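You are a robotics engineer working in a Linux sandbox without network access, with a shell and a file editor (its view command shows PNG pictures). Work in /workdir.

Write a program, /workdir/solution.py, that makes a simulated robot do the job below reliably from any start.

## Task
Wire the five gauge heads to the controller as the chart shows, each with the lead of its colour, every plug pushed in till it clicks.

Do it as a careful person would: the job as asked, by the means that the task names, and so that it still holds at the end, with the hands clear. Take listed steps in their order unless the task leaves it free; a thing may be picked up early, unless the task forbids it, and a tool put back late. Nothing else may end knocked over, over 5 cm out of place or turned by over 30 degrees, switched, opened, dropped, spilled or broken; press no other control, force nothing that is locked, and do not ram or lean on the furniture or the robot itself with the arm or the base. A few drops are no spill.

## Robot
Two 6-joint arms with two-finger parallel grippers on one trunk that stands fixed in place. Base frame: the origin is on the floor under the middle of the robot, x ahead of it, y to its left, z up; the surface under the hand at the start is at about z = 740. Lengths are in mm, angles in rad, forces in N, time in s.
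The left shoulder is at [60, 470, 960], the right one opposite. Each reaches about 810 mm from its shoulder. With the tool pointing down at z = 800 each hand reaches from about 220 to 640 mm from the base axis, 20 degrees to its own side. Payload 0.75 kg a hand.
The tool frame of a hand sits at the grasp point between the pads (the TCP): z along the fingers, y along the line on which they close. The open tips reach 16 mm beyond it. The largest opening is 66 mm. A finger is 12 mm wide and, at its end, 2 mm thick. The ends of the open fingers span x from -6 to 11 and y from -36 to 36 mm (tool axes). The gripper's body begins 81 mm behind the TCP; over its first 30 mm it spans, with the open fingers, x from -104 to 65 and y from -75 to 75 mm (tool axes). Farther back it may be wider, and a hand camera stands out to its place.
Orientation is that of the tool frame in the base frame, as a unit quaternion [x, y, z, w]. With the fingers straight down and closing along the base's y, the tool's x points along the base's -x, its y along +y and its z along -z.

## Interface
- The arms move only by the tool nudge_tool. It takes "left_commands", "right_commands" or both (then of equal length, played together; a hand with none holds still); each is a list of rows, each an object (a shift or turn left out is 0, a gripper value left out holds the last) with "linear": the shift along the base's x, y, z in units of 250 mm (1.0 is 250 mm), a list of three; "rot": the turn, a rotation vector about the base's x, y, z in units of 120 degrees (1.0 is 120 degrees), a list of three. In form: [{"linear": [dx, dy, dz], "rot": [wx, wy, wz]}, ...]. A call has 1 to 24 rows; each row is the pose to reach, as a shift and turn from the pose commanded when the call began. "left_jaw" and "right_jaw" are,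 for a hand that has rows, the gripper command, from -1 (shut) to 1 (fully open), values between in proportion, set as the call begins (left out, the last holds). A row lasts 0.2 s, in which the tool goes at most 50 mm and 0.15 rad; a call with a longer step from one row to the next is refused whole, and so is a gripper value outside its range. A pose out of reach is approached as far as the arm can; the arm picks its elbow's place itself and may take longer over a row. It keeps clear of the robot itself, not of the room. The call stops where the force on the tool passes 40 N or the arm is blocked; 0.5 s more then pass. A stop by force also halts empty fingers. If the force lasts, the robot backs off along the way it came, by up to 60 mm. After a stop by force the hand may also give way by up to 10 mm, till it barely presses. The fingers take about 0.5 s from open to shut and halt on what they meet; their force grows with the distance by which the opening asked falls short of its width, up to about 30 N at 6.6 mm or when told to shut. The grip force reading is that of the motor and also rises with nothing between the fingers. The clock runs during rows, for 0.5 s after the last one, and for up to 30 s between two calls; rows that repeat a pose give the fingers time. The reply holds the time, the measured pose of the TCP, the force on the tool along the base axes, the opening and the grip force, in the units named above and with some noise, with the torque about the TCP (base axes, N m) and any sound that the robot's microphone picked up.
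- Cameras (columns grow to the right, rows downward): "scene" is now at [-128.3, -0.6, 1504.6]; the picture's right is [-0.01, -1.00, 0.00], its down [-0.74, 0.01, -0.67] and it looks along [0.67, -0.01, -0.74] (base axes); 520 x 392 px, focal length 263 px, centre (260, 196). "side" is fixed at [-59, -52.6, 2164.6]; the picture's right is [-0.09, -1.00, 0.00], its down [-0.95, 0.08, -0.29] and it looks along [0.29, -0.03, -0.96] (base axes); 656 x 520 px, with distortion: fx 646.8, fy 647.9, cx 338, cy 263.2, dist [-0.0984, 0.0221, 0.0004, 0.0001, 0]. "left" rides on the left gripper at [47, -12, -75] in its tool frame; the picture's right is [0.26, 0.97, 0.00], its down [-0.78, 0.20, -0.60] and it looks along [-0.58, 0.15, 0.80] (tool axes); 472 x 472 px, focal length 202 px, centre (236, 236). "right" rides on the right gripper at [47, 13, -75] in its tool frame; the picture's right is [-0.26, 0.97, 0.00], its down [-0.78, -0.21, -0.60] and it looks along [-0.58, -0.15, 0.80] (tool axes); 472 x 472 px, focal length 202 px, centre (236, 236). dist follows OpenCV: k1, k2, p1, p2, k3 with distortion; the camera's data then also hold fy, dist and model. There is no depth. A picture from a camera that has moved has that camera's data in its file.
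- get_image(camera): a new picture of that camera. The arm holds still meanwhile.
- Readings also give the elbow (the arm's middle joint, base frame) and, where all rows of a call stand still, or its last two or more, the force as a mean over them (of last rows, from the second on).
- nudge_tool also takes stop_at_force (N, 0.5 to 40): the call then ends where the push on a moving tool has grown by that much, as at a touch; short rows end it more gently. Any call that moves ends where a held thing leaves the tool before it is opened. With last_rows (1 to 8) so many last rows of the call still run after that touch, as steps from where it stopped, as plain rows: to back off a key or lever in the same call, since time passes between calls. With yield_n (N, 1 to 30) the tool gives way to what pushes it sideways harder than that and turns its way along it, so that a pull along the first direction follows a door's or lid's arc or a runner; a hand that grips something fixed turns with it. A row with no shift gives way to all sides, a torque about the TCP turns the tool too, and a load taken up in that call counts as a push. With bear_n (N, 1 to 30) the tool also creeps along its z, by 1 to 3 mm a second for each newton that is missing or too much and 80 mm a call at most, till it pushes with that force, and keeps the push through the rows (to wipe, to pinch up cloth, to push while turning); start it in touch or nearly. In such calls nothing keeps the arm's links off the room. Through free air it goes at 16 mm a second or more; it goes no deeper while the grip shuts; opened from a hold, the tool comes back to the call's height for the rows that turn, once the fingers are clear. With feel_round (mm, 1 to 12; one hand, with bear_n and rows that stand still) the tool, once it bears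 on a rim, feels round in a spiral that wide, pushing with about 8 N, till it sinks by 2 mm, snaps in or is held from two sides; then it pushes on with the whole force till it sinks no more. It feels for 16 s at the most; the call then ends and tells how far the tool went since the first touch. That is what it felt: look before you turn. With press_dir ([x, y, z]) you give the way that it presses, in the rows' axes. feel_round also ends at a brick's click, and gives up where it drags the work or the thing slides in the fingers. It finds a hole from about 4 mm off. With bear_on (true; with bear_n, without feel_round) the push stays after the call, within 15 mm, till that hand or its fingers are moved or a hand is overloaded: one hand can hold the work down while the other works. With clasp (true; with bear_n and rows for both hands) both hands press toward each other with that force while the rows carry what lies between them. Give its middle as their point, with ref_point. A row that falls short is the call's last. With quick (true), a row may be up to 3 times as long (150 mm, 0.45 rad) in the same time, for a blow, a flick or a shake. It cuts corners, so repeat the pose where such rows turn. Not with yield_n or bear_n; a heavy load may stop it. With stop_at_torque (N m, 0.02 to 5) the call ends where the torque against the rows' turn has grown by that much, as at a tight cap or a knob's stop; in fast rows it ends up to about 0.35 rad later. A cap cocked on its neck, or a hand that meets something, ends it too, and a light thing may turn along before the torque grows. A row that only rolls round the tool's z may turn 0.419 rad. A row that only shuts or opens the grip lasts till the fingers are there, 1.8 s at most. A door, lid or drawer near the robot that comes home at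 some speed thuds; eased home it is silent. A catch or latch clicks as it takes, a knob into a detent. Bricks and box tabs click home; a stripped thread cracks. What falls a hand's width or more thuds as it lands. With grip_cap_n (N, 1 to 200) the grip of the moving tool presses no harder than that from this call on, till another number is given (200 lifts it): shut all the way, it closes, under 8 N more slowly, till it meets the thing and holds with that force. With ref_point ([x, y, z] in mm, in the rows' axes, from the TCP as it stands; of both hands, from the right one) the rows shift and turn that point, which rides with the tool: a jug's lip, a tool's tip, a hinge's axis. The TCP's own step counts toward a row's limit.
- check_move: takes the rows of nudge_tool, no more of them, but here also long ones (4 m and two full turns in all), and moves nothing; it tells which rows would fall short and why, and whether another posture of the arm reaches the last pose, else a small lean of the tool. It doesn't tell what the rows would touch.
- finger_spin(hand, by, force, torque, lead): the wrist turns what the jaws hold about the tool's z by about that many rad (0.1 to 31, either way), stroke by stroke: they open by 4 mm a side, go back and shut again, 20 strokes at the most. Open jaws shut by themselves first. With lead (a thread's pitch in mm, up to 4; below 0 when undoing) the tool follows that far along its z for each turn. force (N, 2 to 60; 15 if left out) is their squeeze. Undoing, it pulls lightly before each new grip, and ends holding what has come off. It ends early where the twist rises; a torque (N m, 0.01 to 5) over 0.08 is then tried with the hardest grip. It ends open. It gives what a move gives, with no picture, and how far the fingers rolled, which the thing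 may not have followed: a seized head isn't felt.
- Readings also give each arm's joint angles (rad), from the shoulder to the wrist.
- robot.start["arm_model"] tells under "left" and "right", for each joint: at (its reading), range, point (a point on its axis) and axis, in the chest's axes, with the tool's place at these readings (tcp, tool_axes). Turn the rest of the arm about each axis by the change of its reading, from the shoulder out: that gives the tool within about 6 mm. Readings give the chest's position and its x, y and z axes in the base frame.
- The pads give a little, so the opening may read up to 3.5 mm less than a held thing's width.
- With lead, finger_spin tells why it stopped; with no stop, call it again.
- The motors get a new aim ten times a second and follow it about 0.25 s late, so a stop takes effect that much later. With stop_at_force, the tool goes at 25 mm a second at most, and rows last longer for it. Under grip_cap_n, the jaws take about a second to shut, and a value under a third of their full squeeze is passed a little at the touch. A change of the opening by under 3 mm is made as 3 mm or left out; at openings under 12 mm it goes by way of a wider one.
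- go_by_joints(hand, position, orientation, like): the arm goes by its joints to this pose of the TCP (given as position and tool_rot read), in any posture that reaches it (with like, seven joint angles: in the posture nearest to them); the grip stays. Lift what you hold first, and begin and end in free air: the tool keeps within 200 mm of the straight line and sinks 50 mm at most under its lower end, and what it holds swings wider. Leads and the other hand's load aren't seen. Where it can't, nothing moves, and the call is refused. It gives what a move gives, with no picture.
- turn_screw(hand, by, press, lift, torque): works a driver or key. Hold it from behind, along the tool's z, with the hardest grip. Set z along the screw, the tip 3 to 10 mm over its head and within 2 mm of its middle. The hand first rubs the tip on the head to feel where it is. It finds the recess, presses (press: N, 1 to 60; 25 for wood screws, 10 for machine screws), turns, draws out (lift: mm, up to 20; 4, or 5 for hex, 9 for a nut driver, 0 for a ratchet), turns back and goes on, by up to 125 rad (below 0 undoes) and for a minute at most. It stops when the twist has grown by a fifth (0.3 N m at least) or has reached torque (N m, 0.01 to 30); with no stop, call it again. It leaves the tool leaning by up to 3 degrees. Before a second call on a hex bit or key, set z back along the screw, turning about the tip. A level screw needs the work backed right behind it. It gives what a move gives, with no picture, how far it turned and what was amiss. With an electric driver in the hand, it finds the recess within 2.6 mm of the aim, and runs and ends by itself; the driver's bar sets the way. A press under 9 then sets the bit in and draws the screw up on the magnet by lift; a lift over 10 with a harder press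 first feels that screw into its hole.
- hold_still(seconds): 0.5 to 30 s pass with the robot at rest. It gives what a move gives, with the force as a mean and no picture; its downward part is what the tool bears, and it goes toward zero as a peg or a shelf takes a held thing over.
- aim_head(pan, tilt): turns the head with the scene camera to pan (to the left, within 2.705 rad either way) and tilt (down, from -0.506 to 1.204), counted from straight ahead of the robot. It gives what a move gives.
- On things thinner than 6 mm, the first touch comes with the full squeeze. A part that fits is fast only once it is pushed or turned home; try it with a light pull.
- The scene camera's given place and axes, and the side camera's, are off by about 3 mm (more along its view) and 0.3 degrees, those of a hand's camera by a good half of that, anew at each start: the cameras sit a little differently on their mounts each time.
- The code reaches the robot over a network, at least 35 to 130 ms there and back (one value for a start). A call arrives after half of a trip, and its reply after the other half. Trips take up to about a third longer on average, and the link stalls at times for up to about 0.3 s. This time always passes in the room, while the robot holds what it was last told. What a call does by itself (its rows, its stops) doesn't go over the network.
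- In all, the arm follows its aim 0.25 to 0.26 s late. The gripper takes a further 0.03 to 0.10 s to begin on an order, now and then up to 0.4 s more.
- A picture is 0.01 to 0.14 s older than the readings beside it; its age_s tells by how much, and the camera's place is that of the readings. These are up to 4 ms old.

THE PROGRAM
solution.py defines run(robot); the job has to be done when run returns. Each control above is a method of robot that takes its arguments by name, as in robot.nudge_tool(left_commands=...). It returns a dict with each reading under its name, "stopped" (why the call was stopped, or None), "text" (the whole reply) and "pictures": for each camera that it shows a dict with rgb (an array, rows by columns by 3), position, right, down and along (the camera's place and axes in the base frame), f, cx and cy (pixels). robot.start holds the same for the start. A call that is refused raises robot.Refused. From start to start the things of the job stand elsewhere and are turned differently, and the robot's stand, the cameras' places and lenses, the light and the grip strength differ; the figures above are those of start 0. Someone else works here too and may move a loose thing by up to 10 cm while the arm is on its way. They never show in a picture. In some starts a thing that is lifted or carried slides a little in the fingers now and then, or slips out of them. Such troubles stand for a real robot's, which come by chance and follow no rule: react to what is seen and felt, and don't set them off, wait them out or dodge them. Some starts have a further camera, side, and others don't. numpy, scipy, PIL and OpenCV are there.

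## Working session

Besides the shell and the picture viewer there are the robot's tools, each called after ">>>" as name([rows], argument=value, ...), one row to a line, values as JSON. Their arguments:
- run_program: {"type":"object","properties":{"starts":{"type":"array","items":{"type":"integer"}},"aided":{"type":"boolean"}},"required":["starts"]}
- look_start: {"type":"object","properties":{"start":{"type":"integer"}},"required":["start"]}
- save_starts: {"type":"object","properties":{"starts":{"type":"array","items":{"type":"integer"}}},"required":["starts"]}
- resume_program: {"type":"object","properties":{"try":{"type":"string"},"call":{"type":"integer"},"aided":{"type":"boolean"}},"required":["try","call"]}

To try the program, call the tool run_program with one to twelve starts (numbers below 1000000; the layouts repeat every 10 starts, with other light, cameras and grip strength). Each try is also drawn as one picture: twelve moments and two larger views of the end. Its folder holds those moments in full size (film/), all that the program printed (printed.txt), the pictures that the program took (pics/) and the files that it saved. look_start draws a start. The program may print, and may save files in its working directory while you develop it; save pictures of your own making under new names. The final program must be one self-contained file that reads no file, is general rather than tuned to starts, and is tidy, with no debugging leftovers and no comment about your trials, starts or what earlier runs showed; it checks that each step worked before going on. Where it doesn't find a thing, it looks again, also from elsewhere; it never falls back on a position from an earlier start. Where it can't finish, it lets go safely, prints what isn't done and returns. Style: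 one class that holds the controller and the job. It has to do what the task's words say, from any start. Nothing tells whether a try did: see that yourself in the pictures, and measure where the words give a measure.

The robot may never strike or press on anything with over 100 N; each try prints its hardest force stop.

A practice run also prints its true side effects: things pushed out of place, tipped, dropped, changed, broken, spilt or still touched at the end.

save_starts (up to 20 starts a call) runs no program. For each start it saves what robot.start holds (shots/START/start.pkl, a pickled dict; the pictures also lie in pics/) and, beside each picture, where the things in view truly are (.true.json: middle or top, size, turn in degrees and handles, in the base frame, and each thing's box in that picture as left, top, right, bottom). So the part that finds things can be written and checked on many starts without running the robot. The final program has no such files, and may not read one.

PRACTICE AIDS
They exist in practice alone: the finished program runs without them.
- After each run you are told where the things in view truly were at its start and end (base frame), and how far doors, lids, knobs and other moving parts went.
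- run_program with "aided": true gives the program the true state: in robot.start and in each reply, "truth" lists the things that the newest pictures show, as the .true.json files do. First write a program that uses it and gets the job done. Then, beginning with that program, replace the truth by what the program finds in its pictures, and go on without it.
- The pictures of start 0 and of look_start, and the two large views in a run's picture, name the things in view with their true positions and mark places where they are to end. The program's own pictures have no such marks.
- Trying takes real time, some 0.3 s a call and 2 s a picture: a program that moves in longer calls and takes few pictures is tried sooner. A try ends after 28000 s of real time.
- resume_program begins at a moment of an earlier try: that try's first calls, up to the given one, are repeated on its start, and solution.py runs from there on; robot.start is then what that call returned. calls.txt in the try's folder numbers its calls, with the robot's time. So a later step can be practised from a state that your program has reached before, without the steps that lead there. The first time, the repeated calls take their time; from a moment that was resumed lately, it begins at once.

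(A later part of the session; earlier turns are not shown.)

```bash
cd /workdir && cat src/20_see.py src/22_chart.py
```

```text
    # -------------------------------------------------------------- the cameras

    @staticmethod
    def camera_pose(picture):
        axes = np.array([picture['right'], picture['down'], picture['along']]).T
        return frame(picture['position'], Rotation.from_matrix(axes).as_matrix())

    def look(self, camera):
        """A new picture with the true pose of its camera and the mask of what no finger hides."""
        if camera in HANDS:
            self.wait()
        picture = self.robot.get_image(camera=camera)['pictures'][camera]
        return self.view_of(camera, picture)

    def view_of(self, camera, picture):
        view = SimpleNamespace(camera=camera, rgb=np.ascontiguousarray(picture['rgb']), f=picture['f'],
                               centre=np.array([picture['cx'], picture['cy']]) - 0.5,
                               pose=self.camera_pose(picture))
        view.free = np.ones(view.rgb.shape[:2], np.uint8)
        if camera in HANDS:
            arm = self.arms[camera]
            read = view.pose @ inverse(arm.mount)
            read[:3, 3] = self.reply[camera + '_position']
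            view.joints = self.solve_joints(camera, read, arm.joints)[0]
            view.tool = self.true_forward(camera, view.joints)[0]
            view.pose = view.tool @ self.mount(camera)
            view.fingers = {side: self.finger_mask(view, side * (arm.width / 2 + 0.3)) for side in (1, -1)}
            view.free -= cv2.dilate(view.fingers[1] | view.fingers[-1], np.ones((5, 5)))
        return view

    def finger_mask(self, view, pad):
        mask = np.zeros(view.rgb.shape[:2], np.uint8)
        rings = [[(x, pad + np.sign(pad) * y, ring[0]) for x in ring[1:3] for y in ring[3:]] for ring in FINGER]
        for lower, upper in zip(rings, rings[1:]):
            corners = project(view, lower + upper, self.mount(view.camera))
            cv2.fillConvexPoly(mask, cv2.convexHull(np.clip(corners, -5000, 5000).round().astype(np.int32)), 1)
        return mask

    # ------------------------------------------------------------------ the rig

    @staticmethod
    def search(view, marks, places, height):
        """Starting from the best of these places (x, y, yaw), where marks (x, y, z, shade) match a picture."""
        x, y, z, shade = np.array(marks).T
        light = np.sqrt(view.rgb.min(2).astype(np.float32))
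        for size in (3, 1, 0):
            scores = []
            for part in np.array_split(places, len(places) // 5000 + 1):
                cos, sin = np.cos(part[:, 2:]), np.sin(part[:, 2:])
                pixels = project(view, np.stack([part[:, :1] + cos * x - sin * y, part[:, 1:2] + sin * x + cos * y,
                                                 height + z + 0 * cos], -1))
                free = sample(view.free, pixels)
                seen, wanted = (free * (values - (values * free).sum(1, keepdims=True) / (free.sum(1, keepdims=True) + 1e-6))
                                for values in (sample(light, pixels), shade))
                scores.append((seen * wanted).sum(1) / (np.linalg.norm(seen, axis=1) + 1e-6) / np.linalg.norm(shade - shade.mean()))
            scores = np.concatenate(scores)
            best = places[scores.argmax()]
            places = best + size * grid(*[np.arange(-4, 5)] * 3) * [1, 1, 0.004]
        return best if scores.max() > 0.5 else None

    def find_rig(self, view):
        """The rig's place (x, y, yaw) from the head's picture, by its five white gauge heads."""
        marks = [(x, y, 40, .1) for x in (10, 40, 70) for y in range(-100, 101, 20)]
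        for y in GAUGES.values():
            marks += [(x, y + d, 30, 1) for x in (5, 15, 30, 45, 54) for d in (-17, 17)]
            marks += [(x, y + d, 30, 1) for x in (5, 54) for d in (-8, 0, 8)]
            marks += [(0, y + d, z, .8) for z in (-15, 0, 15) for d in (-17, 17)]
            marks += [(x, y + d, z, 0) for x, z in ((0, -35), (0, -48), (-25, -55)) for d in (-17, -8, 0, 8, 17)]
            marks += [(72, y + d, 30, 0) for d in (-17, 17)]
            marks += [(x, y + d, 30, 0) for x in (5, 17, 30, 42, 54) for d in (-35, 35)]
        places = grid(np.arange(420, 660, 12.), np.arange(-300, 300, 10.), np.radians(np.arange(-16, 17, 4.)))
        return self.search(view, marks, places, TABLE + SOCKET_HEIGHT)

    @staticmethod
    def front_picture(ink):
        height, width = ink.shape
        fine = np.full((4 * height, 4 * width), 0.12, np.float32)
        boxes = [(0, -6, 114, 46, .2)] + [(y, 3, 22.6, 27.3, .8) for y in GAUGES.values()]
        boxes += [(y, 0, *box) for y in SOCKETS.values() for box in ((7.4, 5.4, .58), (6.4, 4.4, .03))]
        for y, z, wide, high, shade in boxes:
            edges = np.array([FRONT_TOP - z - high, FRONT_TOP - z + high, FRONT_LEFT - y - wide, FRONT_LEFT - y + wide])
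            top, bottom, left, right = np.round((edges * FRONT_SCALE + .5) * 4).astype(int)
            fine[top:bottom, left:right] = shade
        on_gauge = np.abs(FRONT_LEFT - np.arange(width) / FRONT_SCALE) > 130
        plain = cv2.resize(fine, (width, height), interpolation=cv2.INTER_AREA)
        return np.where(ink > 0, np.where(on_gauge, .08, .7), plain).astype(np.float32)

    def match_front(self, view, pose, reach):
        """For each patch in view, its likeness at all shifts up to reach; pose is in the rig's frame."""
        lens = np.array([[view.f, 0, view.centre[0]], [0, view.f, view.centre[1]], [0, 0, 1]])
        plane = np.array([[0, 0, 0], [-1 / FRONT_SCALE, 0, FRONT_LEFT], [0, -1 / FRONT_SCALE, FRONT_TOP]])
        plane[:, 2] -= pose[:3, 3]
        warp, size = lens @ pose[:3, :3].T @ plane, self.front.shape[::-1]
        grey = cv2.cvtColor(view.rgb, cv2.COLOR_RGB2GRAY).astype(np.float32)
        margin = int(reach * FRONT_SCALE)
        flat = np.pad(cv2.warpPerspective(grey, warp, size, flags=cv2.INTER_CUBIC | cv2.WARP_INVERSE_MAP),
                      margin, 'edge')
        free = cv2.warpPerspective(view.free, warp, size, flags=cv2.INTER_NEAREST | cv2.WARP_INVERSE_MAP)
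        matches = []
        for y, z, wide, high in PATCHES:
            point = np.array([0, y, z])
            edges = np.array([FRONT_TOP - z - high, FRONT_TOP - z + high, FRONT_LEFT - y - wide, FRONT_LEFT - y + wide])
            top, bottom, left, right = np.round(edges * FRONT_SCALE).astype(int) + [0, 1, 0, 1]
            pixels = project(view, point + np.array([[0, 0, 0], [0, 1, 0], [0, 0, 1]]), pose)
            detail = np.linalg.norm(pixels[1:] - pixels[0], axis=1)
            if ((point - pose[:3, 3]) @ pose[:3, 2] < 30 or detail.min() < 0.45
                    or free[top:bottom, left:right].mean() < (0.97 if reach < 5 else 0.3)):
                continue
            blur = 0.75 * FRONT_SCALE / detail
            patch = cv2.GaussianBlur(self.front[top - 9:bottom + 9, left - 9:right + 9], (0, 0), blur[0], None, blur[1])
            around = flat[top:bottom + 2 * margin, left:right + 2 * margin]
            matches.append((point, cv2.matchTemplate(around, patch[9:-9, 9:-9], cv2.TM_CCOEFF_NORMED)))
        return matches

    def front_points(self, view, pose, reach):
        points, pixels, scores = [], [], []
        for point, match in self.match_front(view, pose, reach):
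            middle = len(match) // 2
            row, column = np.unravel_index(match.argmax(), match.shape)
            if match[row, column] > 0.62 and 0 < min(row, column) and max(row, column) < 2 * middle:
                shift = [0, column + peak(*match[row, column - 1:column + 2]) - middle,
                         row + peak(*match[row - 1:row + 2, column]) - middle]
                points.append(point)
                pixels.append(project(view, point - np.array(shift) / FRONT_SCALE, pose))
                scores.append(match[row, column])
        return np.array(points), np.array(pixels), np.array(scores)

    def fit_front(self, view, reach, doubt):
        """The camera's pose in the rig's frame, from the front's lettering and sockets."""
        expected = inverse(self.rig) @ view.pose
        starts, stages = [expected], [(4.5, 1.), (3, .4), (1.7, .25)]
        if reach > 5:
            matches = self.match_front(view, expected, reach)
            if not matches:
                return None
            slack = int(reach / 5 * FRONT_SCALE) * 2 + 1
            votes = sum(cv2.dilate(np.maximum(match, 0) ** 3, np.ones((slack, slack))) for _, match in matches)
            votes, starts = cv2.GaussianBlur(votes, (0, 0), slack / 3), []
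            for _ in range(4):
                row, column = np.unravel_index(votes.argmax(), votes.shape)
                starts.append(moved(expected, np.r_[0, column - len(votes) // 2, row - len(votes) // 2] / FRONT_SCALE))
                cv2.circle(votes, (int(column), int(row)), int(7 * FRONT_SCALE), 0, -1)
            stages.insert(0, (min(reach, 8), 2.))
        best, prior = None, np.linalg.inv(doubt)
        for pose in starts:
            for search, noise in stages:
                points, pixels, scores = self.front_points(view, pose, search)
                if len(points) < 2:
                    break
                for _ in range(6):
                    misses = project(view, points, pose) - pixels
                    weight = 1 / noise / np.sqrt(1 + (misses ** 2).sum(1) / (2 * noise) ** 2)
                    rates = -(pixel_rates(view, points, pose, pose[:3, 3]) * weight[:, None, None]).reshape(-1, 6)
                    rest = (misses * weight[:, None]).ravel()
                    pose = moved(pose, -np.linalg.solve(rates.T @ rates + prior,
                                                        rates.T @ rest + prior @ gap(expected, pose)))
            else:
                good = np.linalg.norm(misses, axis=1) < 0.9
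                score = (scores[good] - 0.5).sum()
                if best is None or score > best.score:
                    best = SimpleNamespace(pose=pose, score=score, count=good.sum(), rates=rates, rest=rest)
        return best

    def camera_in_rig(self, hand, joints):
        """Where the model puts a hand's camera in the rig's frame, and how that changes with the errors."""
        tool, rates, load = self.true_forward(hand, joints)
        camera = tool @ self.mount(hand)
        rates[:3] += np.cross(rates[3:].T, camera[:3, 3] - tool[:3, 3]).T
        change = np.zeros((6, len(self.errors)))
        change[:3, :3] = -np.eye(3)
        change[:, 3] = np.r_[np.cross(camera[:3, 3] - self.rig[:3, 3], [0, 0, 1]), 0, 0, -1]
        change[:, 4:8] = rates[:, 1:5] * load
        change[:, self.arms[hand].errors] = np.hstack([rates, np.kron(np.eye(2), tool[:3, :3]), np.eye(6)[:, :3]])
        return inverse(self.rig) @ camera, np.kron(np.eye(2), self.rig[:3, :3].T) @ change

    def calibrate(self):
        """Fit the rig's place and the errors of the arms' readings to all sightings of the rig."""
        for _ in range(4):
            self.rig = frame(self.errors[:3], turn('z', np.degrees(self.errors[3])))
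            normal = np.diag(1 / np.maximum(self.spread, 1e-3) ** 2)
            pull = normal @ (self.errors - self.errors_prior)
            for seen in self.sightings:
                pose, change = self.camera_in_rig(seen.hand, seen.joints)
                rest, rates = seen.rest + seen.rates @ gap(seen.pose, pose), seen.rates @ change
                seen.misfit = np.linalg.norm(rest)
                weight = 1 / (1 + (seen.misfit / 6) ** 2) if seen.settled else 1
                normal, pull = normal + weight * rates.T @ rates, pull + weight * rates.T @ rest
            self.errors = self.errors - np.linalg.solve(normal, pull)
        self.rig = frame(self.errors[:3], turn('z', np.degrees(self.errors[3])))
        self.doubt = np.linalg.inv(normal)
        for seen in self.sightings:
            seen.settled = True

    def sight_rig(self, view, least=4):
        """Find the rig in a hand's picture and learn from it. Gives the rig's pose as that picture shows it."""
        hand = view.camera
        change = self.camera_in_rig(hand, view.joints)[1]
        scatter = np.diag([.35] * 3 + [.0015] * 3) ** 2
        doubt = change @ self.doubt @ change.T + 4 * scatter
        blur = np.sqrt(np.trace(doubt[:3, :3]) + 130 ** 2 * np.trace(doubt[3:, 3:]))
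        fit = self.fit_front(view, min(2 * blur, 30), doubt)
        if fit is None or fit.count < least:
            return None
        basis, rates = np.linalg.qr(fit.rates)
        whiten = np.linalg.inv(np.linalg.cholesky(np.eye(len(rates)) + rates @ scatter @ rates.T))
        self.sightings.append(SimpleNamespace(hand=hand, joints=view.joints, pose=fit.pose, settled=False,
                                              rates=whiten @ rates, rest=whiten @ basis.T @ fit.rest))
        self.calibrate()
        view.tool = self.true_forward(hand, view.joints)[0]
        view.pose = view.tool @ self.mount(hand)
        return view.pose @ inverse(fit.pose)

    # ---------------------------------------------------------------- the plugs

    @staticmethod
    def plug_model():
        """Points whose convex hulls are a plug's body, its boot, its cable's start and its nose's top."""
        corner = np.array([d for d in grid(*[[0, .4, 1, 2.4]] * 3) if d.max() > 2] + [np.ones(3)])
        corner = BODY - ROUNDING + ROUNDING * corner / np.linalg.norm(corner, axis=1)[:, None]
        angles = np.arange(24) * np.pi / 12

        def ring(x, radius):
            return np.c_[np.full(24, x), radius * np.cos(angles), radius * np.sin(angles)]

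        return [(corner * grid(*[[-1, 1]] * 3)[:, None]).reshape(-1, 3), np.r_[ring(-15, 5.05), ring(-27, 2.85)],
                np.r_[ring(-27, 4), ring(-41, 7)], grid([BODY[0], TIP], [-5.95, 5.95], [3.95])]

    @staticmethod
    def likeness(rgb, colour):
        """How much each pixel looks like a lead of this colour, from 0 to 1."""
        smooth = cv2.GaussianBlur(rgb.astype(np.float32), (0, 0), 0.6)
        red, green, blue = smooth.transpose(2, 0, 1)
        light = smooth.max(2) + 14
        if colour == 'white':
            strength = smooth.min(2)
            ground = cv2.morphologyEx(cv2.morphologyEx(strength, cv2.MORPH_CLOSE, np.ones((11, 11))), cv2.MORPH_OPEN, np.ones((45, 45)))
            strength = strength - ground
            like = (strength / (265 - ground) - 0.22) / 0.2 - 12 * np.maximum(np.ptp(smooth, axis=2) / light - 0.2, 0)
        else:
            strength, least, full = {
                'red': (red - np.maximum(green, blue) - 1.2 * np.maximum(green - blue, 0), .08, .3),
                'green': (green - np.maximum(red, blue), .04, .18),
                'blue': (blue - np.maximum(red, green), .07, .2),
                'yellow': (np.minimum(red, green) - blue - 0.8 * np.maximum(red - green, 0), .1, .26)}[colour]
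            like = (strength / light - least) / (full - least)
        share = strength / np.maximum(cv2.dilate(strength, np.ones((5, 5))), 6)
        return np.clip(like, 0, 1) * np.clip((share - 0.2) / 0.4, 0, 1)

    def shade(self, rgb, colour):
        """A picture that falls off at the edge of a plug of this colour, also where a white one lies in shadow."""
        if colour == 'white':
            return cv2.GaussianBlur(rgb.astype(np.float32), (0, 0), 0.6).min(2) / 60
        return self.likeness(rgb, colour)

    def outline(self, view, plug):
        """Points of a plug's outline in a picture: in its own frame, their pixels, normals and part."""
        hulls = []
        for part in self.plug_parts:
            pixels = project(view, apply(plug, part))
            order = cv2.convexHull(pixels.astype(np.float32), returnPoints=False)[:, 0]
            hulls.append((part[order], pixels[order]))
        found = []
        for index in (0, 1, 3):
            points, pixels = hulls[index]
            edges = np.roll(pixels, -1, 0) - pixels
            lengths = np.linalg.norm(edges, axis=1) + 1e-9
            ends = np.r_[0, np.cumsum(lengths)]
            along = np.linspace(0, ends[-1], int(np.clip(ends[-1] / 1.5, 8, 120)) + 2)[1:-1]
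            edge = np.searchsorted(ends, along) - 1
            share = ((along - ends[edge]) / lengths[edge])[:, None]
            points = points[edge] + (np.roll(points, -1, 0) - points)[edge] * share
            normals = edges[edge][:, ::-1] * [1, -1] / lengths[edge, None]
            spots = pixels[edge] + edges[edge] * share
            normals *= np.sign(((spots - pixels.mean(0)) * normals).sum(1))[:, None]
            keep = np.ones(len(spots), bool)
            for other, (_, hull) in enumerate(hulls):
                if other != index and (index, other) != (0, 3):
                    hull = hull.astype(np.float32)
                    keep &= [cv2.pointPolygonTest(hull, spot, True) < -1.2 for spot in spots.tolist()]
            found.append((points[keep], spots[keep], normals[keep], np.full(keep.sum(), index)))
        return [np.concatenate(column) for column in zip(*found)]

    @staticmethod
    def find_edges(image, spots, normals, reach):
        """Along each normal, the offset and strength of the best edge: a fall, or any change of colour."""
        offsets = np.arange(-reach - 2, reach + 2.01, 0.25)
        profiles = sample(image, spots[:, None] + normals[:, None] * offsets[:, None])
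        slope = 4 * gaussian_filter1d(profiles, 2.4, axis=1, order=1)
        slope = -slope if slope.ndim == 2 else np.linalg.norm(slope, axis=2)
        merit = slope * np.exp(-0.5 * (offsets / reach / 1.2) ** 2)
        merit[:, :8] = merit[:, -8:] = -1
        merit[:, 1:-1][(slope[:, 1:-1] < slope[:, :-2]) | (slope[:, 1:-1] < slope[:, 2:])] = -1
        rows, best = np.arange(len(spots)), np.clip(merit.argmax(1), 1, len(offsets) - 2)
        fine = peak(slope[rows, best - 1], slope[rows, best], slope[rows, best + 1])
        return offsets[best] + 0.25 * fine, np.where(merit[rows, best] > 0, slope[rows, best], 0)

    def fit_plug(self, view, like, expected, spread, free, start=None, reaches=(8, 5, 3, 2)):
        """Fit a plug's outline to a picture; spread is how far it may be from the expected pose, in its axes."""
        axes = np.kron(np.eye(2), expected[:3, :3])
        prior = axes @ np.diag(1 / np.square(spread)) @ axes.T
        plug, colours = expected if start is None else start, view.rgb.astype(np.float32)
        for reach in (*reaches, 1.2, 1.2):
            points, spots, normals, parts = self.outline(view, plug)
            if len(spots) < 8:
                return None
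            visible = sample(free.astype(np.float32), spots[None])[0] > 0.99
            if reach > 1.5:
                offsets, strength = self.find_edges(like, spots, normals, reach)
                use, noise = visible & (strength > 0.08) & (parts < 3), reach / 5
            else:
                offsets, strength = self.find_edges(colours, spots, normals, reach)
                use, noise = visible & (strength > 9), 0.25
            if use.sum() < 8:
                return None
            points, targets, normals = points[use], (spots + normals * offsets[:, None])[use], normals[use]
            for _ in range(3):
                placed = apply(plug, points)
                misses = ((project(view, placed) - targets) * normals).sum(1)
                rates = (pixel_rates(view, placed, view.pose, plug[:3, 3]) * normals[..., None]).sum(1)
                weight = 1 / (1 + (misses / noise / 1.5) ** 2) / noise ** 2 / 3
                normal = rates.T @ (rates * weight[:, None]) + prior
                plug = moved(plug, -np.linalg.solve(normal, rates.T @ (weight * misses) + prior @ gap(expected, plug)))
        agree = np.abs(misses) < 0.6
        quality, nose = (agree[part[use]].sum() / max(1, (visible & part).sum()) for part in (parts < 3, parts == 3))
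        return SimpleNamespace(pose=plug, quality=quality, nose=nose, shown=visible[parts < 3].mean())

    # ---------------------------------------------------------------- the chart

    def find_chart(self, view):
        """The chart's place (x, y, yaw), by its dark boxes and bars on white paper."""
        marks = [(y, z, 1) for y in range(-200, 181, 20) for z in (84, 112, -92)]
        for row in CHART_ROWS:
            marks += [(y, row + z, 1) for y in (188, 176, -202, -214) for z in (-9, 9)]
            marks += [(y, row + z, .8) for y in (162, 120) for z in (-8, 8)]
            marks += [(y, row + z, .25) for y in (106, 85, 64, -64, -85, -106) for z in (-7, 7)]
            marks += [(y, row + z, 0) for y in (-118, -165, -190) for z in (-9, 0, 9)]
            marks += [(y, row + 17, .8) for y in range(-100, 101, 40)]
        marks = [(*turn('y', CHART_LEAN) @ [0, y, z], shade) for y, z, shade in marks]
        places = grid(np.arange(600, 860, 8.), np.arange(-300, 300, 8.), np.radians(np.arange(-20, 21, 4.)))
        return self.search(view, marks, places, CHART_HEIGHT)

    def glyph(self, y, half, height):
        """The character that the rig's front has about y, above its socket, scaled to a height in mm."""
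        left, right = (int((FRONT_LEFT - y + d) * FRONT_SCALE) for d in (-half, half))
        ink = self.ink[:int((FRONT_TOP - 6) * FRONT_SCALE), left:right]
        column, row, wide, high = cv2.boundingRect(ink)
        ink = np.pad(ink[row:row + high, column:column + wide], high // 8).astype(np.float32)
        return cv2.GaussianBlur(cv2.resize(ink, None, None, height / high, height / high, cv2.INTER_AREA), (0, 0), 1.2)

    def chart_evidence(self, view, place):
        """How well each row of the chart matches each colour, gauge and channel: 3 x 5 x 5, 0 where hidden."""
        chart = frame([*place[:2], CHART_HEIGHT], turn('ZY', np.degrees(place[2]), CHART_LEAN))
        grey = cv2.cvtColor(view.rgb, cv2.COLOR_RGB2GRAY).astype(np.float32)
        likes = [self.likeness(view.rgb, colour) for colour in COLOURS[:4]]
        letters = [-self.glyph(y, 12, 24.5) for y in GAUGES.values()]
        digits = [self.glyph(y - 12.5, 5.5, 21.5) for y in CHANNELS.values()]
        evidence = np.zeros((3, 5, 5))
        for index, row in enumerate(CHART_ROWS):
            def pixels(y, wide, high):
                points = grid([0], y - np.arange(-wide, wide + 1), row - np.arange(-high, high + 1))
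                return project(view, apply(chart, points)).reshape(2 * wide + 1, -1, 2).transpose(1, 0, 2).copy()

            bar = np.hstack([pixels(y, 20, 6) for y in (80, -80)])
            free = sample(view.free, bar) > 0
            if free.mean() > 0.4:
                shares = [sample(like, bar)[free].mean() for like in likes]
                evidence[0, index] = shares + [1 - max(shares)]
            for column, y, wide, glyphs in ((1, 141, 21, letters), (2, -178, 16, digits)):
                if sample(view.free, pixels(y, wide - 6, 13)).all():
                    cell = sample(grey, pixels(y, wide, 21))
                    evidence[column, index] = [cv2.matchTemplate(cell, glyph, cv2.TM_CCOEFF_NORMED).max() for glyph in glyphs]
        return evidence

    def read_chart(self, place):
        """Each colour's gauge and channel, read with the hands' cameras, or None if the chart can't be read."""
        total, count = np.zeros((3, 5, 5)), np.zeros((3, 5, 5))
        for x, z, tilt, aside in ((320, 930, 0, 0), (370, 950, 15, 9), (370, 950, 15, -9), (430, 900, 10, 0)):
            for hand in sorted(HANDS, key=lambda hand: -SIDE[hand] * place[1]):
                y = SIDE[hand] * max(SIDE[hand] * place[1], 70)
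                yaw = np.degrees(np.arctan2(place[1] - 15 - y, place[0] - x)) + aside
                view = self.look(hand) if self.travel(hand, tool_frame([x, y, z], yaw, tilt), 66) else None
                found = view and self.find_chart(view)
                evidence = np.zeros((3, 5, 5)) if found is None else self.chart_evidence(view, found)
                legible = evidence.max(2, keepdims=True) > 0.7
                if legible[1:].sum() < 3:
                    continue
                place, total, count = found, total + evidence * legible, count + legible
                scores = total / np.maximum(count, 1)
                picks = scores.argmax(2)
                if scores.max(2).min() > 0.7 and (np.sort(picks) == np.arange(5)).all():
                    return {COLOURS[colour]: (list(GAUGES)[gauge], list(CHANNELS)[channel]) for colour, gauge, channel in picks.T}
        return None
```

```bash
cd /workdir && cat src/25_table.py src/30_plan.py
```

```text
    # ---------------------------------------------------------------- the table

    def open_table(self, view):
        """The mask of a picture's pixels that show the table, unhidden by fingers, rig or seated plugs."""
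        free = view.free.copy()
        boxes = [apply(self.rig, grid(*box.T)) for box in self.obstacles()[np.arange(len(self.obstacles())) != 3]]
        for corners in boxes + [grid([LEDGE[0] - 80, LEDGE[0]], [y, y + 200], [TABLE, LEDGE[1]]) for y in range(-700, 700, 200)]:
            if ((corners - view.pose[:3, 3]) @ view.pose[:3, 2]).min() > 10:
                cv2.fillConvexPoly(free, cv2.convexHull(project(view, corners).round().astype(np.int32)), 0)
        return free

    def match_plug(self, view, like, free, centre, reach):
        """How well a level plug's shape can match a colour's mask within reach of a point, and at what pose."""
        span = np.arange(-46 - reach, 47 + reach)
        pixels = project(view, centre + grid(span, span, [0]).reshape(len(span), -1, 3))
        patch, known = sample(like, pixels), sample(free, pixels).astype(np.float32)
        sight = centre - view.pose[:3, 3]
        stub = grid([-27, -42], [-2.3, 2.3], [0])
        matches = []
        for degrees in range(0, 360, 8):
            def drawn(*parts):
                mask = np.zeros((93, 93), np.uint8)
                for part in parts:
                    points = part @ turn('z', degrees).T
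                    corners = 16 * (46 + points[:, 1::-1] - np.outer(points[:, 2], sight[1::-1] / sight[2]))
                    cv2.fillConvexPoly(mask, cv2.convexHull(corners.astype(np.int32)), 1, shift=4)
                return mask

            shape, nose = drawn(*self.plug_parts[:2], stub), drawn(grid([BODY[0], TIP + 1], [-7, 7], [-4, 4]))
            weight = cv2.dilate(shape | nose | drawn(-stub), np.ones((9, 9))) & ~nose
            shape, weight = (shape & ~nose).astype(np.float32), weight.astype(np.float32)
            scores = (cv2.matchTemplate(patch * known, 2 * shape - weight, cv2.TM_CCORR)
                      + 0.4 * cv2.matchTemplate(1 - known, shape, cv2.TM_CCORR)) / shape.sum()
            shift = np.array(np.unravel_index(scores.argmax(), scores.shape)) - reach
            matches.append((scores.max(), frame(centre + [*shift, 0], turn('z', degrees))))
        return max(matches, key=lambda match: match[0])

    def spot_plugs(self, view, colour, like, free, cover):
        """The loose plugs of one colour that a picture shows, doubtful ones too; cover is its map of that colour."""
        thick, found = cv2.blur(cover, (7, 7)), []
        for _ in range(6):
            row, column = np.unravel_index(thick.argmax(), thick.shape)
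            if thick[row, column] < 0.5:
                break
            cv2.circle(thick, (int(column), int(row)), int(26 / CELL), 0, -1)
            score, pose = self.match_plug(view, like, free, lying(MAP_X[row], MAP_Y[column], 0)[:3, 3], 14)
            fit = self.fit_plug(view, like, pose, [4, 4, .3, .15, .05, .15], free, reaches=(3, 2)) if score > 0.45 else None
            if fit is not None and fit.shown > 0.6 and score + fit.quality / 2 > 0.7 and fit.pose[0, 3] < MAP_X[-1]:
                found.append(SimpleNamespace(colour=colour, score=score + fit.quality / 2, fresh=True, examined=False,
                                             pose=lying(*fit.pose[:2, 3], heading(fit.pose)), roll=0, pitch=0,
                                             seen_from=view.pose[:3, 3]))
        return found

    def map_table(self, view):
        """Note from a picture where the leads lie and where their loose plugs are."""
        free = self.open_table(view)
        points = grid(MAP_X, MAP_Y, [TABLE + 5]).reshape(len(MAP_X), len(MAP_Y), 3)
        pixels = project(view, points)
        shown = (sample(free, pixels) > 0) & (np.linalg.norm(points - view.pose[:3, 3], axis=2) < 430)
        whole = cv2.erode(shown.astype(np.uint8), np.ones((25, 25)))

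        def in_view(pose):
            row, column = np.round((pose[:2, 3] - [MAP_X[0], MAP_Y[0]]) / CELL).astype(int)
            return 0 <= row < len(MAP_X) and 0 <= column < len(MAP_Y) and whole[row, column]

        self.loose = [plug for plug in self.loose if plug.fresh or not in_view(plug.pose)]
        for colour in COLOURS:
            like = self.likeness(view.rgb, colour)
            cover = sample(like, pixels) * shown
            self.cover[colour][shown] = cover[shown]
            for plug in self.spot_plugs(view, colour, like, free, cover):
                twins = [other for other in self.loose
                         if other.colour == colour and np.linalg.norm(other.pose[:3, 3] - plug.pose[:3, 3]) < 22]
                if not any(other.fresh and other.score > plug.score for other in twins):
                    self.forget(twins)
                    self.loose.append(plug)

    def forget(self, plugs):
        self.loose = [other for other in self.loose if all(other is not plug for plug in plugs)]

    def look_over(self, hand, place):
        if self.travel(hand, self.lookout(hand, place), 66):
            self.map_table(self.look(hand))

    def find_plugs(self, colour, count):
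        """Look over the table, first where they last lay, till so many loose plugs of a colour have shown."""
        def fresh():
            return sorted([plug for plug in self.loose if plug.colour == colour and plug.fresh], key=lambda plug: -plug.score)

        def remoteness(lookout):
            middle = self.lookout(*lookout)[:2, 3] + [-85 if lookout[1][4] < -10 else -20, 0]
            hints = [np.linalg.norm((plug.pose[:2, 3] - middle) * [2, 1]) + 200 * (plug.score < SURE)
                     for plug in self.loose if plug.colour == colour and not (plug.fresh and plug.score > SURE)]
            return min(hints + [600 + np.linalg.norm(self.tool(lookout[0])[:2, 3] - middle) / 2])

        for places in (LOOKOUTS, SPARE_LOOKOUTS):
            untried = [(hand, place) for hand in HANDS for place in places]
            while untried and sum(plug.score > SURE for plug in fresh()) < count:
                lookout = min(untried, key=remoteness)
                untried.remove(lookout)
                self.look_over(*lookout)
        found = fresh()[:count]
        for plug in found:
            plug.score = max(plug.score, SURE + 0.01)
        self.loose = [plug for plug in self.loose if plug.colour != colour] + found
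        return found

    def slide_outline(self, view, slopes, start):
        """Of the poses near one on the table, that whose outline lies best on a picture's falling edges."""
        best = (-1, start)
        shifts = grid(np.arange(-12, 7), np.arange(-6, 6.1, 0.75), [0]) @ turn('z', heading(start)).T
        for yaw in np.radians([0, 4, -4, 8, -8, 13, -13]):
            pose = moved(start, [0, 0, 0, 0, 0, yaw])
            points, _, normals, _ = self.outline(view, pose)
            if len(points) < 8:
                break
            slope = sample(slopes, project(view, apply(pose, points) + shifts[:, None]))
            fall = np.maximum(-(slope * normals).sum(2), 0)
            merits = (np.minimum(fall / 0.12, 1) * (fall / (np.linalg.norm(slope, axis=2) + 1e-6)) ** 6).mean(1)
            best = max(best, (merits.max(), moved(pose, shifts[merits.argmax()])), key=lambda pair: pair[0])
        return best[1]

    def fit_loose(self, view, plug, centre):
        """The best fit of a loose plug, however rolled, near a point in a close picture; None if it is not there."""
        def above_level(roll):
            return (np.abs([np.sin(roll), np.cos(roll)]) - [0, 1]) @ (BODY[1:] - ROUNDING)

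        free, shade = self.open_table(view), self.shade(view.rgb, plug.colour)
        score, flat = self.match_plug(view, self.likeness(view.rgb, plug.colour), free, centre, 25)
        slopes = np.dstack(np.gradient(cv2.GaussianBlur(shade, (0, 0), 0.9))[::-1]) * free[..., None]
        sight, fits = flat[:3, 3] - view.pose[:3, 3], []
        for back, raised, pitch in ((0, 1, 0), (15, 1, 0), (0, 4, 14), (0, 7, 0), (0, 4, -12)) if score > 0.4 else ():
            for roll in (plug.roll, *np.arange(-60, 91, 30)):
                start = moved(flat, sight / sight[2] * (above_level(np.radians(roll)) + raised))
                start = self.slide_outline(view, slopes, start @ frame([-back, 0, 0], turn('YX', pitch, roll)))
                fit = self.fit_plug(view, shade, start, [10, 10, 6, .2, .15, .15], free, reaches=(3, 2))
                if fit is not None:
                    fit.yaw, fit.pitch, fit.roll = Rotation.from_matrix(fit.pose[:3, :3]).as_euler('ZYX', degrees=True)
                    fit.level = fit.pose[2, 3] - above_level(np.radians(fit.roll))
                    fit.merit = (fit.quality + 0.15 * fit.nose - 0.01 * abs(fit.level - centre[2] - 1)
                                 - 0.05 * (abs(fit.roll) > 17))
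                    fits.append(fit)
                    if fit.merit > 0.95:
                        break
            if any(fit.merit > 0.85 for fit in fits):
                break
        return max((fit for fit in fits if fit.merit + score > 1.1), key=lambda fit: fit.merit, default=None)

    def examine(self, view, plug, lifts=(0,), least=0.):
        """Correct a loose plug's pose, roll and pitch from a close picture; tell whether it shows there.

        A plug may hang on another lead, so it is sought at each of these lifts along the line that it was seen on.
        """
        line = plug.seen_from - plug.pose[:3, 3]
        fits = [self.fit_loose(view, plug, plug.pose[:3, 3] + lift * line / line[2]) for lift in lifts]
        fit = max((fit for fit in fits if fit is not None and fit.merit > least), key=lambda fit: fit.merit, default=None)
        if fit is None:
            return False
        height = fit.level - TABLE - BODY[2]
        plug.pose = moved(lying(*fit.pose[:2, 3], fit.yaw), [0, 0, max(0, 0.8 * height - 1.5, height - 3.5)])
        plug.pitch, plug.roll, plug.examined = fit.pitch, (fit.roll + 90) % 180 - 90, True
        return True

    # ------------------------------------------------------------- the planning

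    @staticmethod
    def hand_model():
        """Points on the shut hand in the tool's frame, and which way each goes as it opens."""
        rings = np.array(FINGER)
        points = []
        for z in np.r_[16.5, np.arange(10, -76, -6)]:
            x_from, x_to, inner, outer = (np.interp(-z, -rings[:, 0], rings[:, k]) for k in range(1, 5))
            points += [(x, side * y, z, side) for x in (x_from, (x_from + x_to) / 2, x_to) for y in (inner, outer)
                       for side in (1, -1)]
        for low, high in HAND_BOXES:
            box = grid(*[np.linspace(a, b, int((b - a) / 13) + 2) for a, b in zip(low, high)])
            points += [(*p, 0) for p in box[((box == low) | (box == high)).sum(1) > 1]]
        points = np.array(points)
        return points[:, :3], points[:, 3]

    def hand_points(self, pose, opening):
        return apply(pose, self.hull + np.outer(self.hull_side, [0, opening / 2, 0]))

    def obstacles(self):
        plugs = [((-42, SOCKETS[name] - 8, -7), (0, SOCKETS[name] + 8, 7)) for name in self.seated]
        return np.array(RIG_BOXES + plugs, float)

    def clearance(self, pose, opening):
        """How far the hand is from the rig, the seated plugs and the robot's own front."""
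        points = self.hand_points(pose, opening)
        ledge = np.hypot(*np.maximum(points[:, ::2] - LEDGE, 0).T).min()
        local, boxes = apply(inverse(self.rig), points)[:, None], self.obstacles()
        outside = np.maximum(np.maximum(boxes[:, 0] - local, local - boxes[:, 1]), 0)
        return min(ledge, np.sqrt((outside ** 2).sum(2).min()))

    def wrist_offset(self, hand, pose):
        """Where the wrist is from the shoulder."""
        arm = self.arms[hand]
        return pose[:3, 3] - np.linalg.norm(arm.tool[:3, 3] - arm.points[4]) * pose[:3, 2] - arm.points[1]

    def posture(self, hand, pose, bend=0.2):
        """Joint readings for a true pose, elbow up and wrist bent down by bend at least, or None."""
        arm = self.arms[hand]
        wrist = self.wrist_offset(hand, pose)
        if np.linalg.norm(wrist) > 596:
            return None
        swing = np.arctan2(wrist[1], wrist[0])
        roll = (np.arctan2(-pose[0, 1], pose[1, 1]) - swing + np.pi) % (2 * np.pi) - np.pi
        guess = np.array([swing * np.sign(arm.axes[0, 2]), 0.5, 1.6, 0, 1., roll * np.sign(arm.axes[5, 2])])
        joints, miss = self.solve_joints(hand, pose, guess, self.true_forward)
        room = np.minimum(joints - arm.limits[:, 0], arm.limits[:, 1] - joints).min()
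        return joints if miss < 1 and room > 0.07 and joints[4] > bend and abs(joints[3]) < 2.2 else None

    def spin(self, hand, joints):
        """About how far these joint angles turn the hand round the vertical, in degrees and unwrapped."""
        return np.degrees(joints[[0, 5]] @ np.sign(self.arms[hand].axes[[0, 5], 2]))

    def strain(self, hand, pose):
        """A cost that grows as the arm nears the end of its reach."""
        return max(0, np.linalg.norm(self.wrist_offset(hand, pose)) - 555) / 12

    def socket(self, name, rig=None):
        return (self.rig if rig is None else rig) @ frame([0, SOCKETS[name], 0])

    def socket_hand(self, name):
        return 'left' if self.socket(name)[1, 3] > 0 else 'right'

    def can_insert(self, hand, held, name):
        """Whether this hand, holding a plug so, can take it into this socket."""
        if hand != self.socket_hand(name) or not 12 < np.degrees(np.arctan2(held[2, 0], -held[2, 2])) < 50:
            return False
        seat = self.socket(name) @ frame([-BODY[0], 0, 0]) @ inverse(held)
        return (abs(held[1, 1]) > 0.99 and self.clearance(seat, 16) > 3.5
                and all(self.posture(hand, moved(seat, [x, 0, z]), 0.3) is not None for x, z in ((0, 0), (-65, 25))))

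    def best_tilt(self, name):
        """The tilt of the hand that leaves the arm the most freedom at this socket."""
        aside = abs(self.socket(name)[1, 3])
        return 35 if aside < 190 else 28 if aside < 290 else 21

    def grasp_of(self, tilt, lean=0, along=4, high=0, flip=0):
        """A way to take a plug off the table: the tool's pose and its way up, in the plug's level frame."""
        pose, away = tool_frame([0, 0, 0], 180 * flip, tilt, lean), turn('ZX', 180 * flip, lean)[:, 2]
        on_body = along > -BODY[0]
        opening = 19 if not on_body else 25 if lean else 28
        pose[:3, 3] = [along, 0, 0] - 16.5 * pose[:3, 2]
        lowest = self.hand_points(pose, opening)[:, 2].min()
        pose[:3, 3] += away / away[2] * ((2.8 if on_body and not lean else 1.8) + high - BODY[2] - lowest)
        return SimpleNamespace(pose=pose, away=away, opening=opening, on_body=on_body, kind=(along, high),
                               tilt=tilt, lean=lean * (1 - 2 * flip), flip=flip)

    def grasp_room(self, plug, grasp):
        return min(self.clearance(plug @ moved(grasp.pose, up * grasp.away), opening)
                   for up, opening in ((0, grasp.opening), (18, grasp.opening), (42, 44), (90, 44)))

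    def covered(self, colours, plug, points):
        """How much of these points round a plug lies on leads of these colours."""
        cells = (apply(plug, points)[None, :, 1::-1] - [MAP_Y[0], MAP_X[0]]) / CELL
        return np.max([sample(self.cover[colour], cells)[0] for colour in colours], 0).mean()

    def clear_grasps(self, plug):
        """The grasps of a loose plug that keep the hand clear: their cost, whether they hold it fit for a socket, and which."""
        others = [colour for colour in COLOURS if colour != plug.colour]
        beside = grid(np.arange(-7, 7, 2), [-15, -12, -9, 9, 12, 15], [0])
        crowding = {along: self.covered(others, plug.pose, beside + [along, 0, 0]) for along in (4, -3, -9, 10, -22, -36)}
        grasps = []
        for tilt, lean, flip, along in grid([35, 28, 21, 10, 0], np.arange(-28, 29, 7), [0, 1], [*crowding]):
            grasp = self.grasp_of(tilt, lean, along, 0, flip)
            room = self.grasp_room(plug.pose, grasp)
            skew = abs((grasp.lean - plug.roll + 90) % 180 - 90)
            fit = 7 if not grasp.on_body else 0.2 * skew if skew < 33 else 9 if skew > 62 else 16
            for high in (0, 3)[:1 + grasp.on_body] if room > 3 else ():
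                cost = (fit + 0.08 * abs(lean) + 0.6 * high + 0.2 * abs(along - 4) + 2 * flip
                        + 0.8 * max(0, 12 - room) + 1.5 * max(0, 6 - room) + (25 - 4 * high) * crowding[along]
                        + 6 * self.failed[plug.colour].count((along, high)))
                grasps.append((cost, tilt > 20 and skew < 27 and abs(along) < 5 and not flip, (tilt, lean, along, high, flip)))
        return grasps

    def choose_grasp(self, plug, grasps, hand, direct):
        """The best of these grasps for a hand: to take the plug directly to its socket, or only to move it."""
        tilt, rate = (self.best_tilt(plug.socket), 0.12) if direct else (10, 0.05)
        best = None
        for cost, kind in sorted((cost + rate * abs(kind[0] - tilt), kind) for cost, fit, kind in grasps if fit or not direct):
            if best is not None and cost >= best.cost:
                break
            grasp = self.grasp_of(*kind)
            cost += self.strain(hand, plug.pose @ grasp.pose)
            if best is not None and cost >= best.cost:
                continue
            held = inverse(self.grasp_of(kind[0], 0, *kind[2:]).pose)
            low, high = (self.posture(hand, self.above(plug, grasp, up)) for up in (0, 90))
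            if low is None or high is None or abs(self.spin(hand, high - low)) > 90:
                continue
            if not direct or abs(self.spin(hand, high)) < 175 and self.can_insert(hand, held, plug.socket):
                best = SimpleNamespace(cost=cost, direct=direct, hand=hand, held=held, joints=high, **vars(grasp))
        return best

    def awkward(self, pose, name):
        """A rough cost of taking a plug that lies so to this socket: its hand's reach, and the room round it."""
        reach = np.linalg.norm(self.wrist_offset(self.socket_hand(name), pose @ self.usual_grasp))
        x, y = pose[:2, 3] - self.rig[:2, 3]
        by_rig = max(0, x + 85) * (GAUGES['E'] - 70 < y < GAUGES['A'] + 70)
        by_ledge = max(0, LEDGE[0] + 78 - pose[0, 3])
        return min(12, max(0, reach - 540) / 8 + 12 * (reach > 594) + 0.2 * by_rig + 0.15 * by_ledge)

    def sequel(self, name, mate, mate_name):
        """A rough cost of what is left to do with a lead's other plug once one has gone into this socket."""
        socket = self.socket(name)
        return slack(distance(socket, mate)) + self.awkward(trailed(mate, socket, SPAN), mate_name)

    def outlook(self, plug, place, anchor):
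        """A rough cost of wiring a lead after one of its plugs has been laid at a place; anchor is its seated end."""
        if plug.mate is not None:
            mate, mate_name = trailed(plug.mate.pose, place, LENGTH), plug.mate.socket
            return slack(distance(mate, place) + SPAN - LENGTH) + min(
                self.awkward(place, plug.socket) + self.sequel(plug.socket, mate, mate_name),
                self.awkward(mate, mate_name) + self.sequel(mate_name, place, plug.socket))
        cost = self.awkward(place, plug.socket)
        if anchor is not None:
            # Taken round to the wrong side of its seated end, a lead would be wired with a loop in it.
            crossed = bearing(anchor, place) * bearing(anchor, self.socket(plug.socket)) < 0
            cost += slack(distance(anchor, place)) + 8 * crossed + 99 * (distance(anchor, place) > SPAN - 15)
        return cost

    def choose_place(self, plug, hand, joints, held):
        """The best place, and its cost, for a plug that a hand holds at these joint angles; (inf, None) if there is none."""
        anchor = next((self.socket(name) for name in self.seated if self.seated[name] == plug.colour), None)
        far_end = anchor if plug.mate is None else plug.mate.pose
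        others = [other for other in COLOURS if other != plug.colour]
        footprint = grid(np.arange(-25, 30, 6), np.arange(-20, 21, 4), [0])
        taker, now, options = self.socket_hand(plug.socket), heading(plug.pose), []
        aside = np.arange(-ASIDE + max(self.rig[1, 3], 0), ASIDE + min(self.rig[1, 3], 0), 20)
        for x, y in grid(np.arange(260, self.rig[0, 3] - 80, 20), aside):
            outward = now if far_end is None else bearing(far_end, lying(x, y, 0))
            for yaw in {np.clip(outward, -90, 90), np.clip(outward, -75, 75), np.clip(now, -90, 90)}:
                place = lying(x, y, yaw)
                cost = (distance(place, plug.pose) / 250 + abs(yaw - now) / 40 + min(abs(yaw - outward) / 30, 4)
                        + 2 * sum(distance(place, before) < 70 for before in self.laid[plug.colour])
                        + self.strain(hand, place @ inverse(held)))
                if cost < 15:
                    options.append((cost + self.outlook(plug, place, anchor) + 25 * self.covered(others, place, footprint), place))
        for cost, place in sorted(options, key=lambda option: option[0])[:300]:
            poses = [(hand, place @ inverse(held)), (taker, place @ self.usual_grasp)]
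            if cost < 99 and all(self.clearance(pose, 30) > 22 for _, pose in poses):
                postures = [self.posture(who, moved(pose, [0, 0, up])) for who, pose in poses for up in (0, 90)]
                if all(posture is not None for posture in postures) and abs(self.spin(hand, postures[1] - joints)) < 170:
                    return cost, place
        return np.inf, None

    def next_step(self, colour, sockets):
        """Which loose plug of a lead to take next and by what grasp, or None if there is no way on."""
        plugs = sorted(self.find_plugs(colour, len(sockets)), key=lambda plug: plug.pose[1, 3] + 2 * heading(plug.pose))
        names = sorted(sockets, key=SOCKETS.get)
        if len(plugs) == 1 and heading(plugs[0].pose) > 0:
            names.reverse()
        for plug, mate, name in zip(plugs, plugs[::-1], names):
            plug.socket, plug.mate = name, None if mate is plug else mate
        options = [(plug, self.clear_grasps(plug)) for plug in plugs]
        least, best = np.inf, None
        for hand, direct in ((None, True), *((hand, False) for hand in HANDS)):
            for plug, grasps in options:
                grasp = self.choose_grasp(plug, grasps, hand or self.socket_hand(plug.socket), direct)
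                cost = np.inf if grasp is None else 0.6 * grasp.cost + (0 if direct else 4 + 2 * len(self.laid[colour]))
                if cost < least and not direct:
                    cost += self.choose_place(plug, hand, grasp.joints, grasp.held)[0]
                elif cost < least and plug.mate is not None:
                    cost += self.sequel(plug.socket, plug.mate.pose, plug.mate.socket)
                if cost < least:
                    least, best = cost, (plug, grasp)
        return best
```

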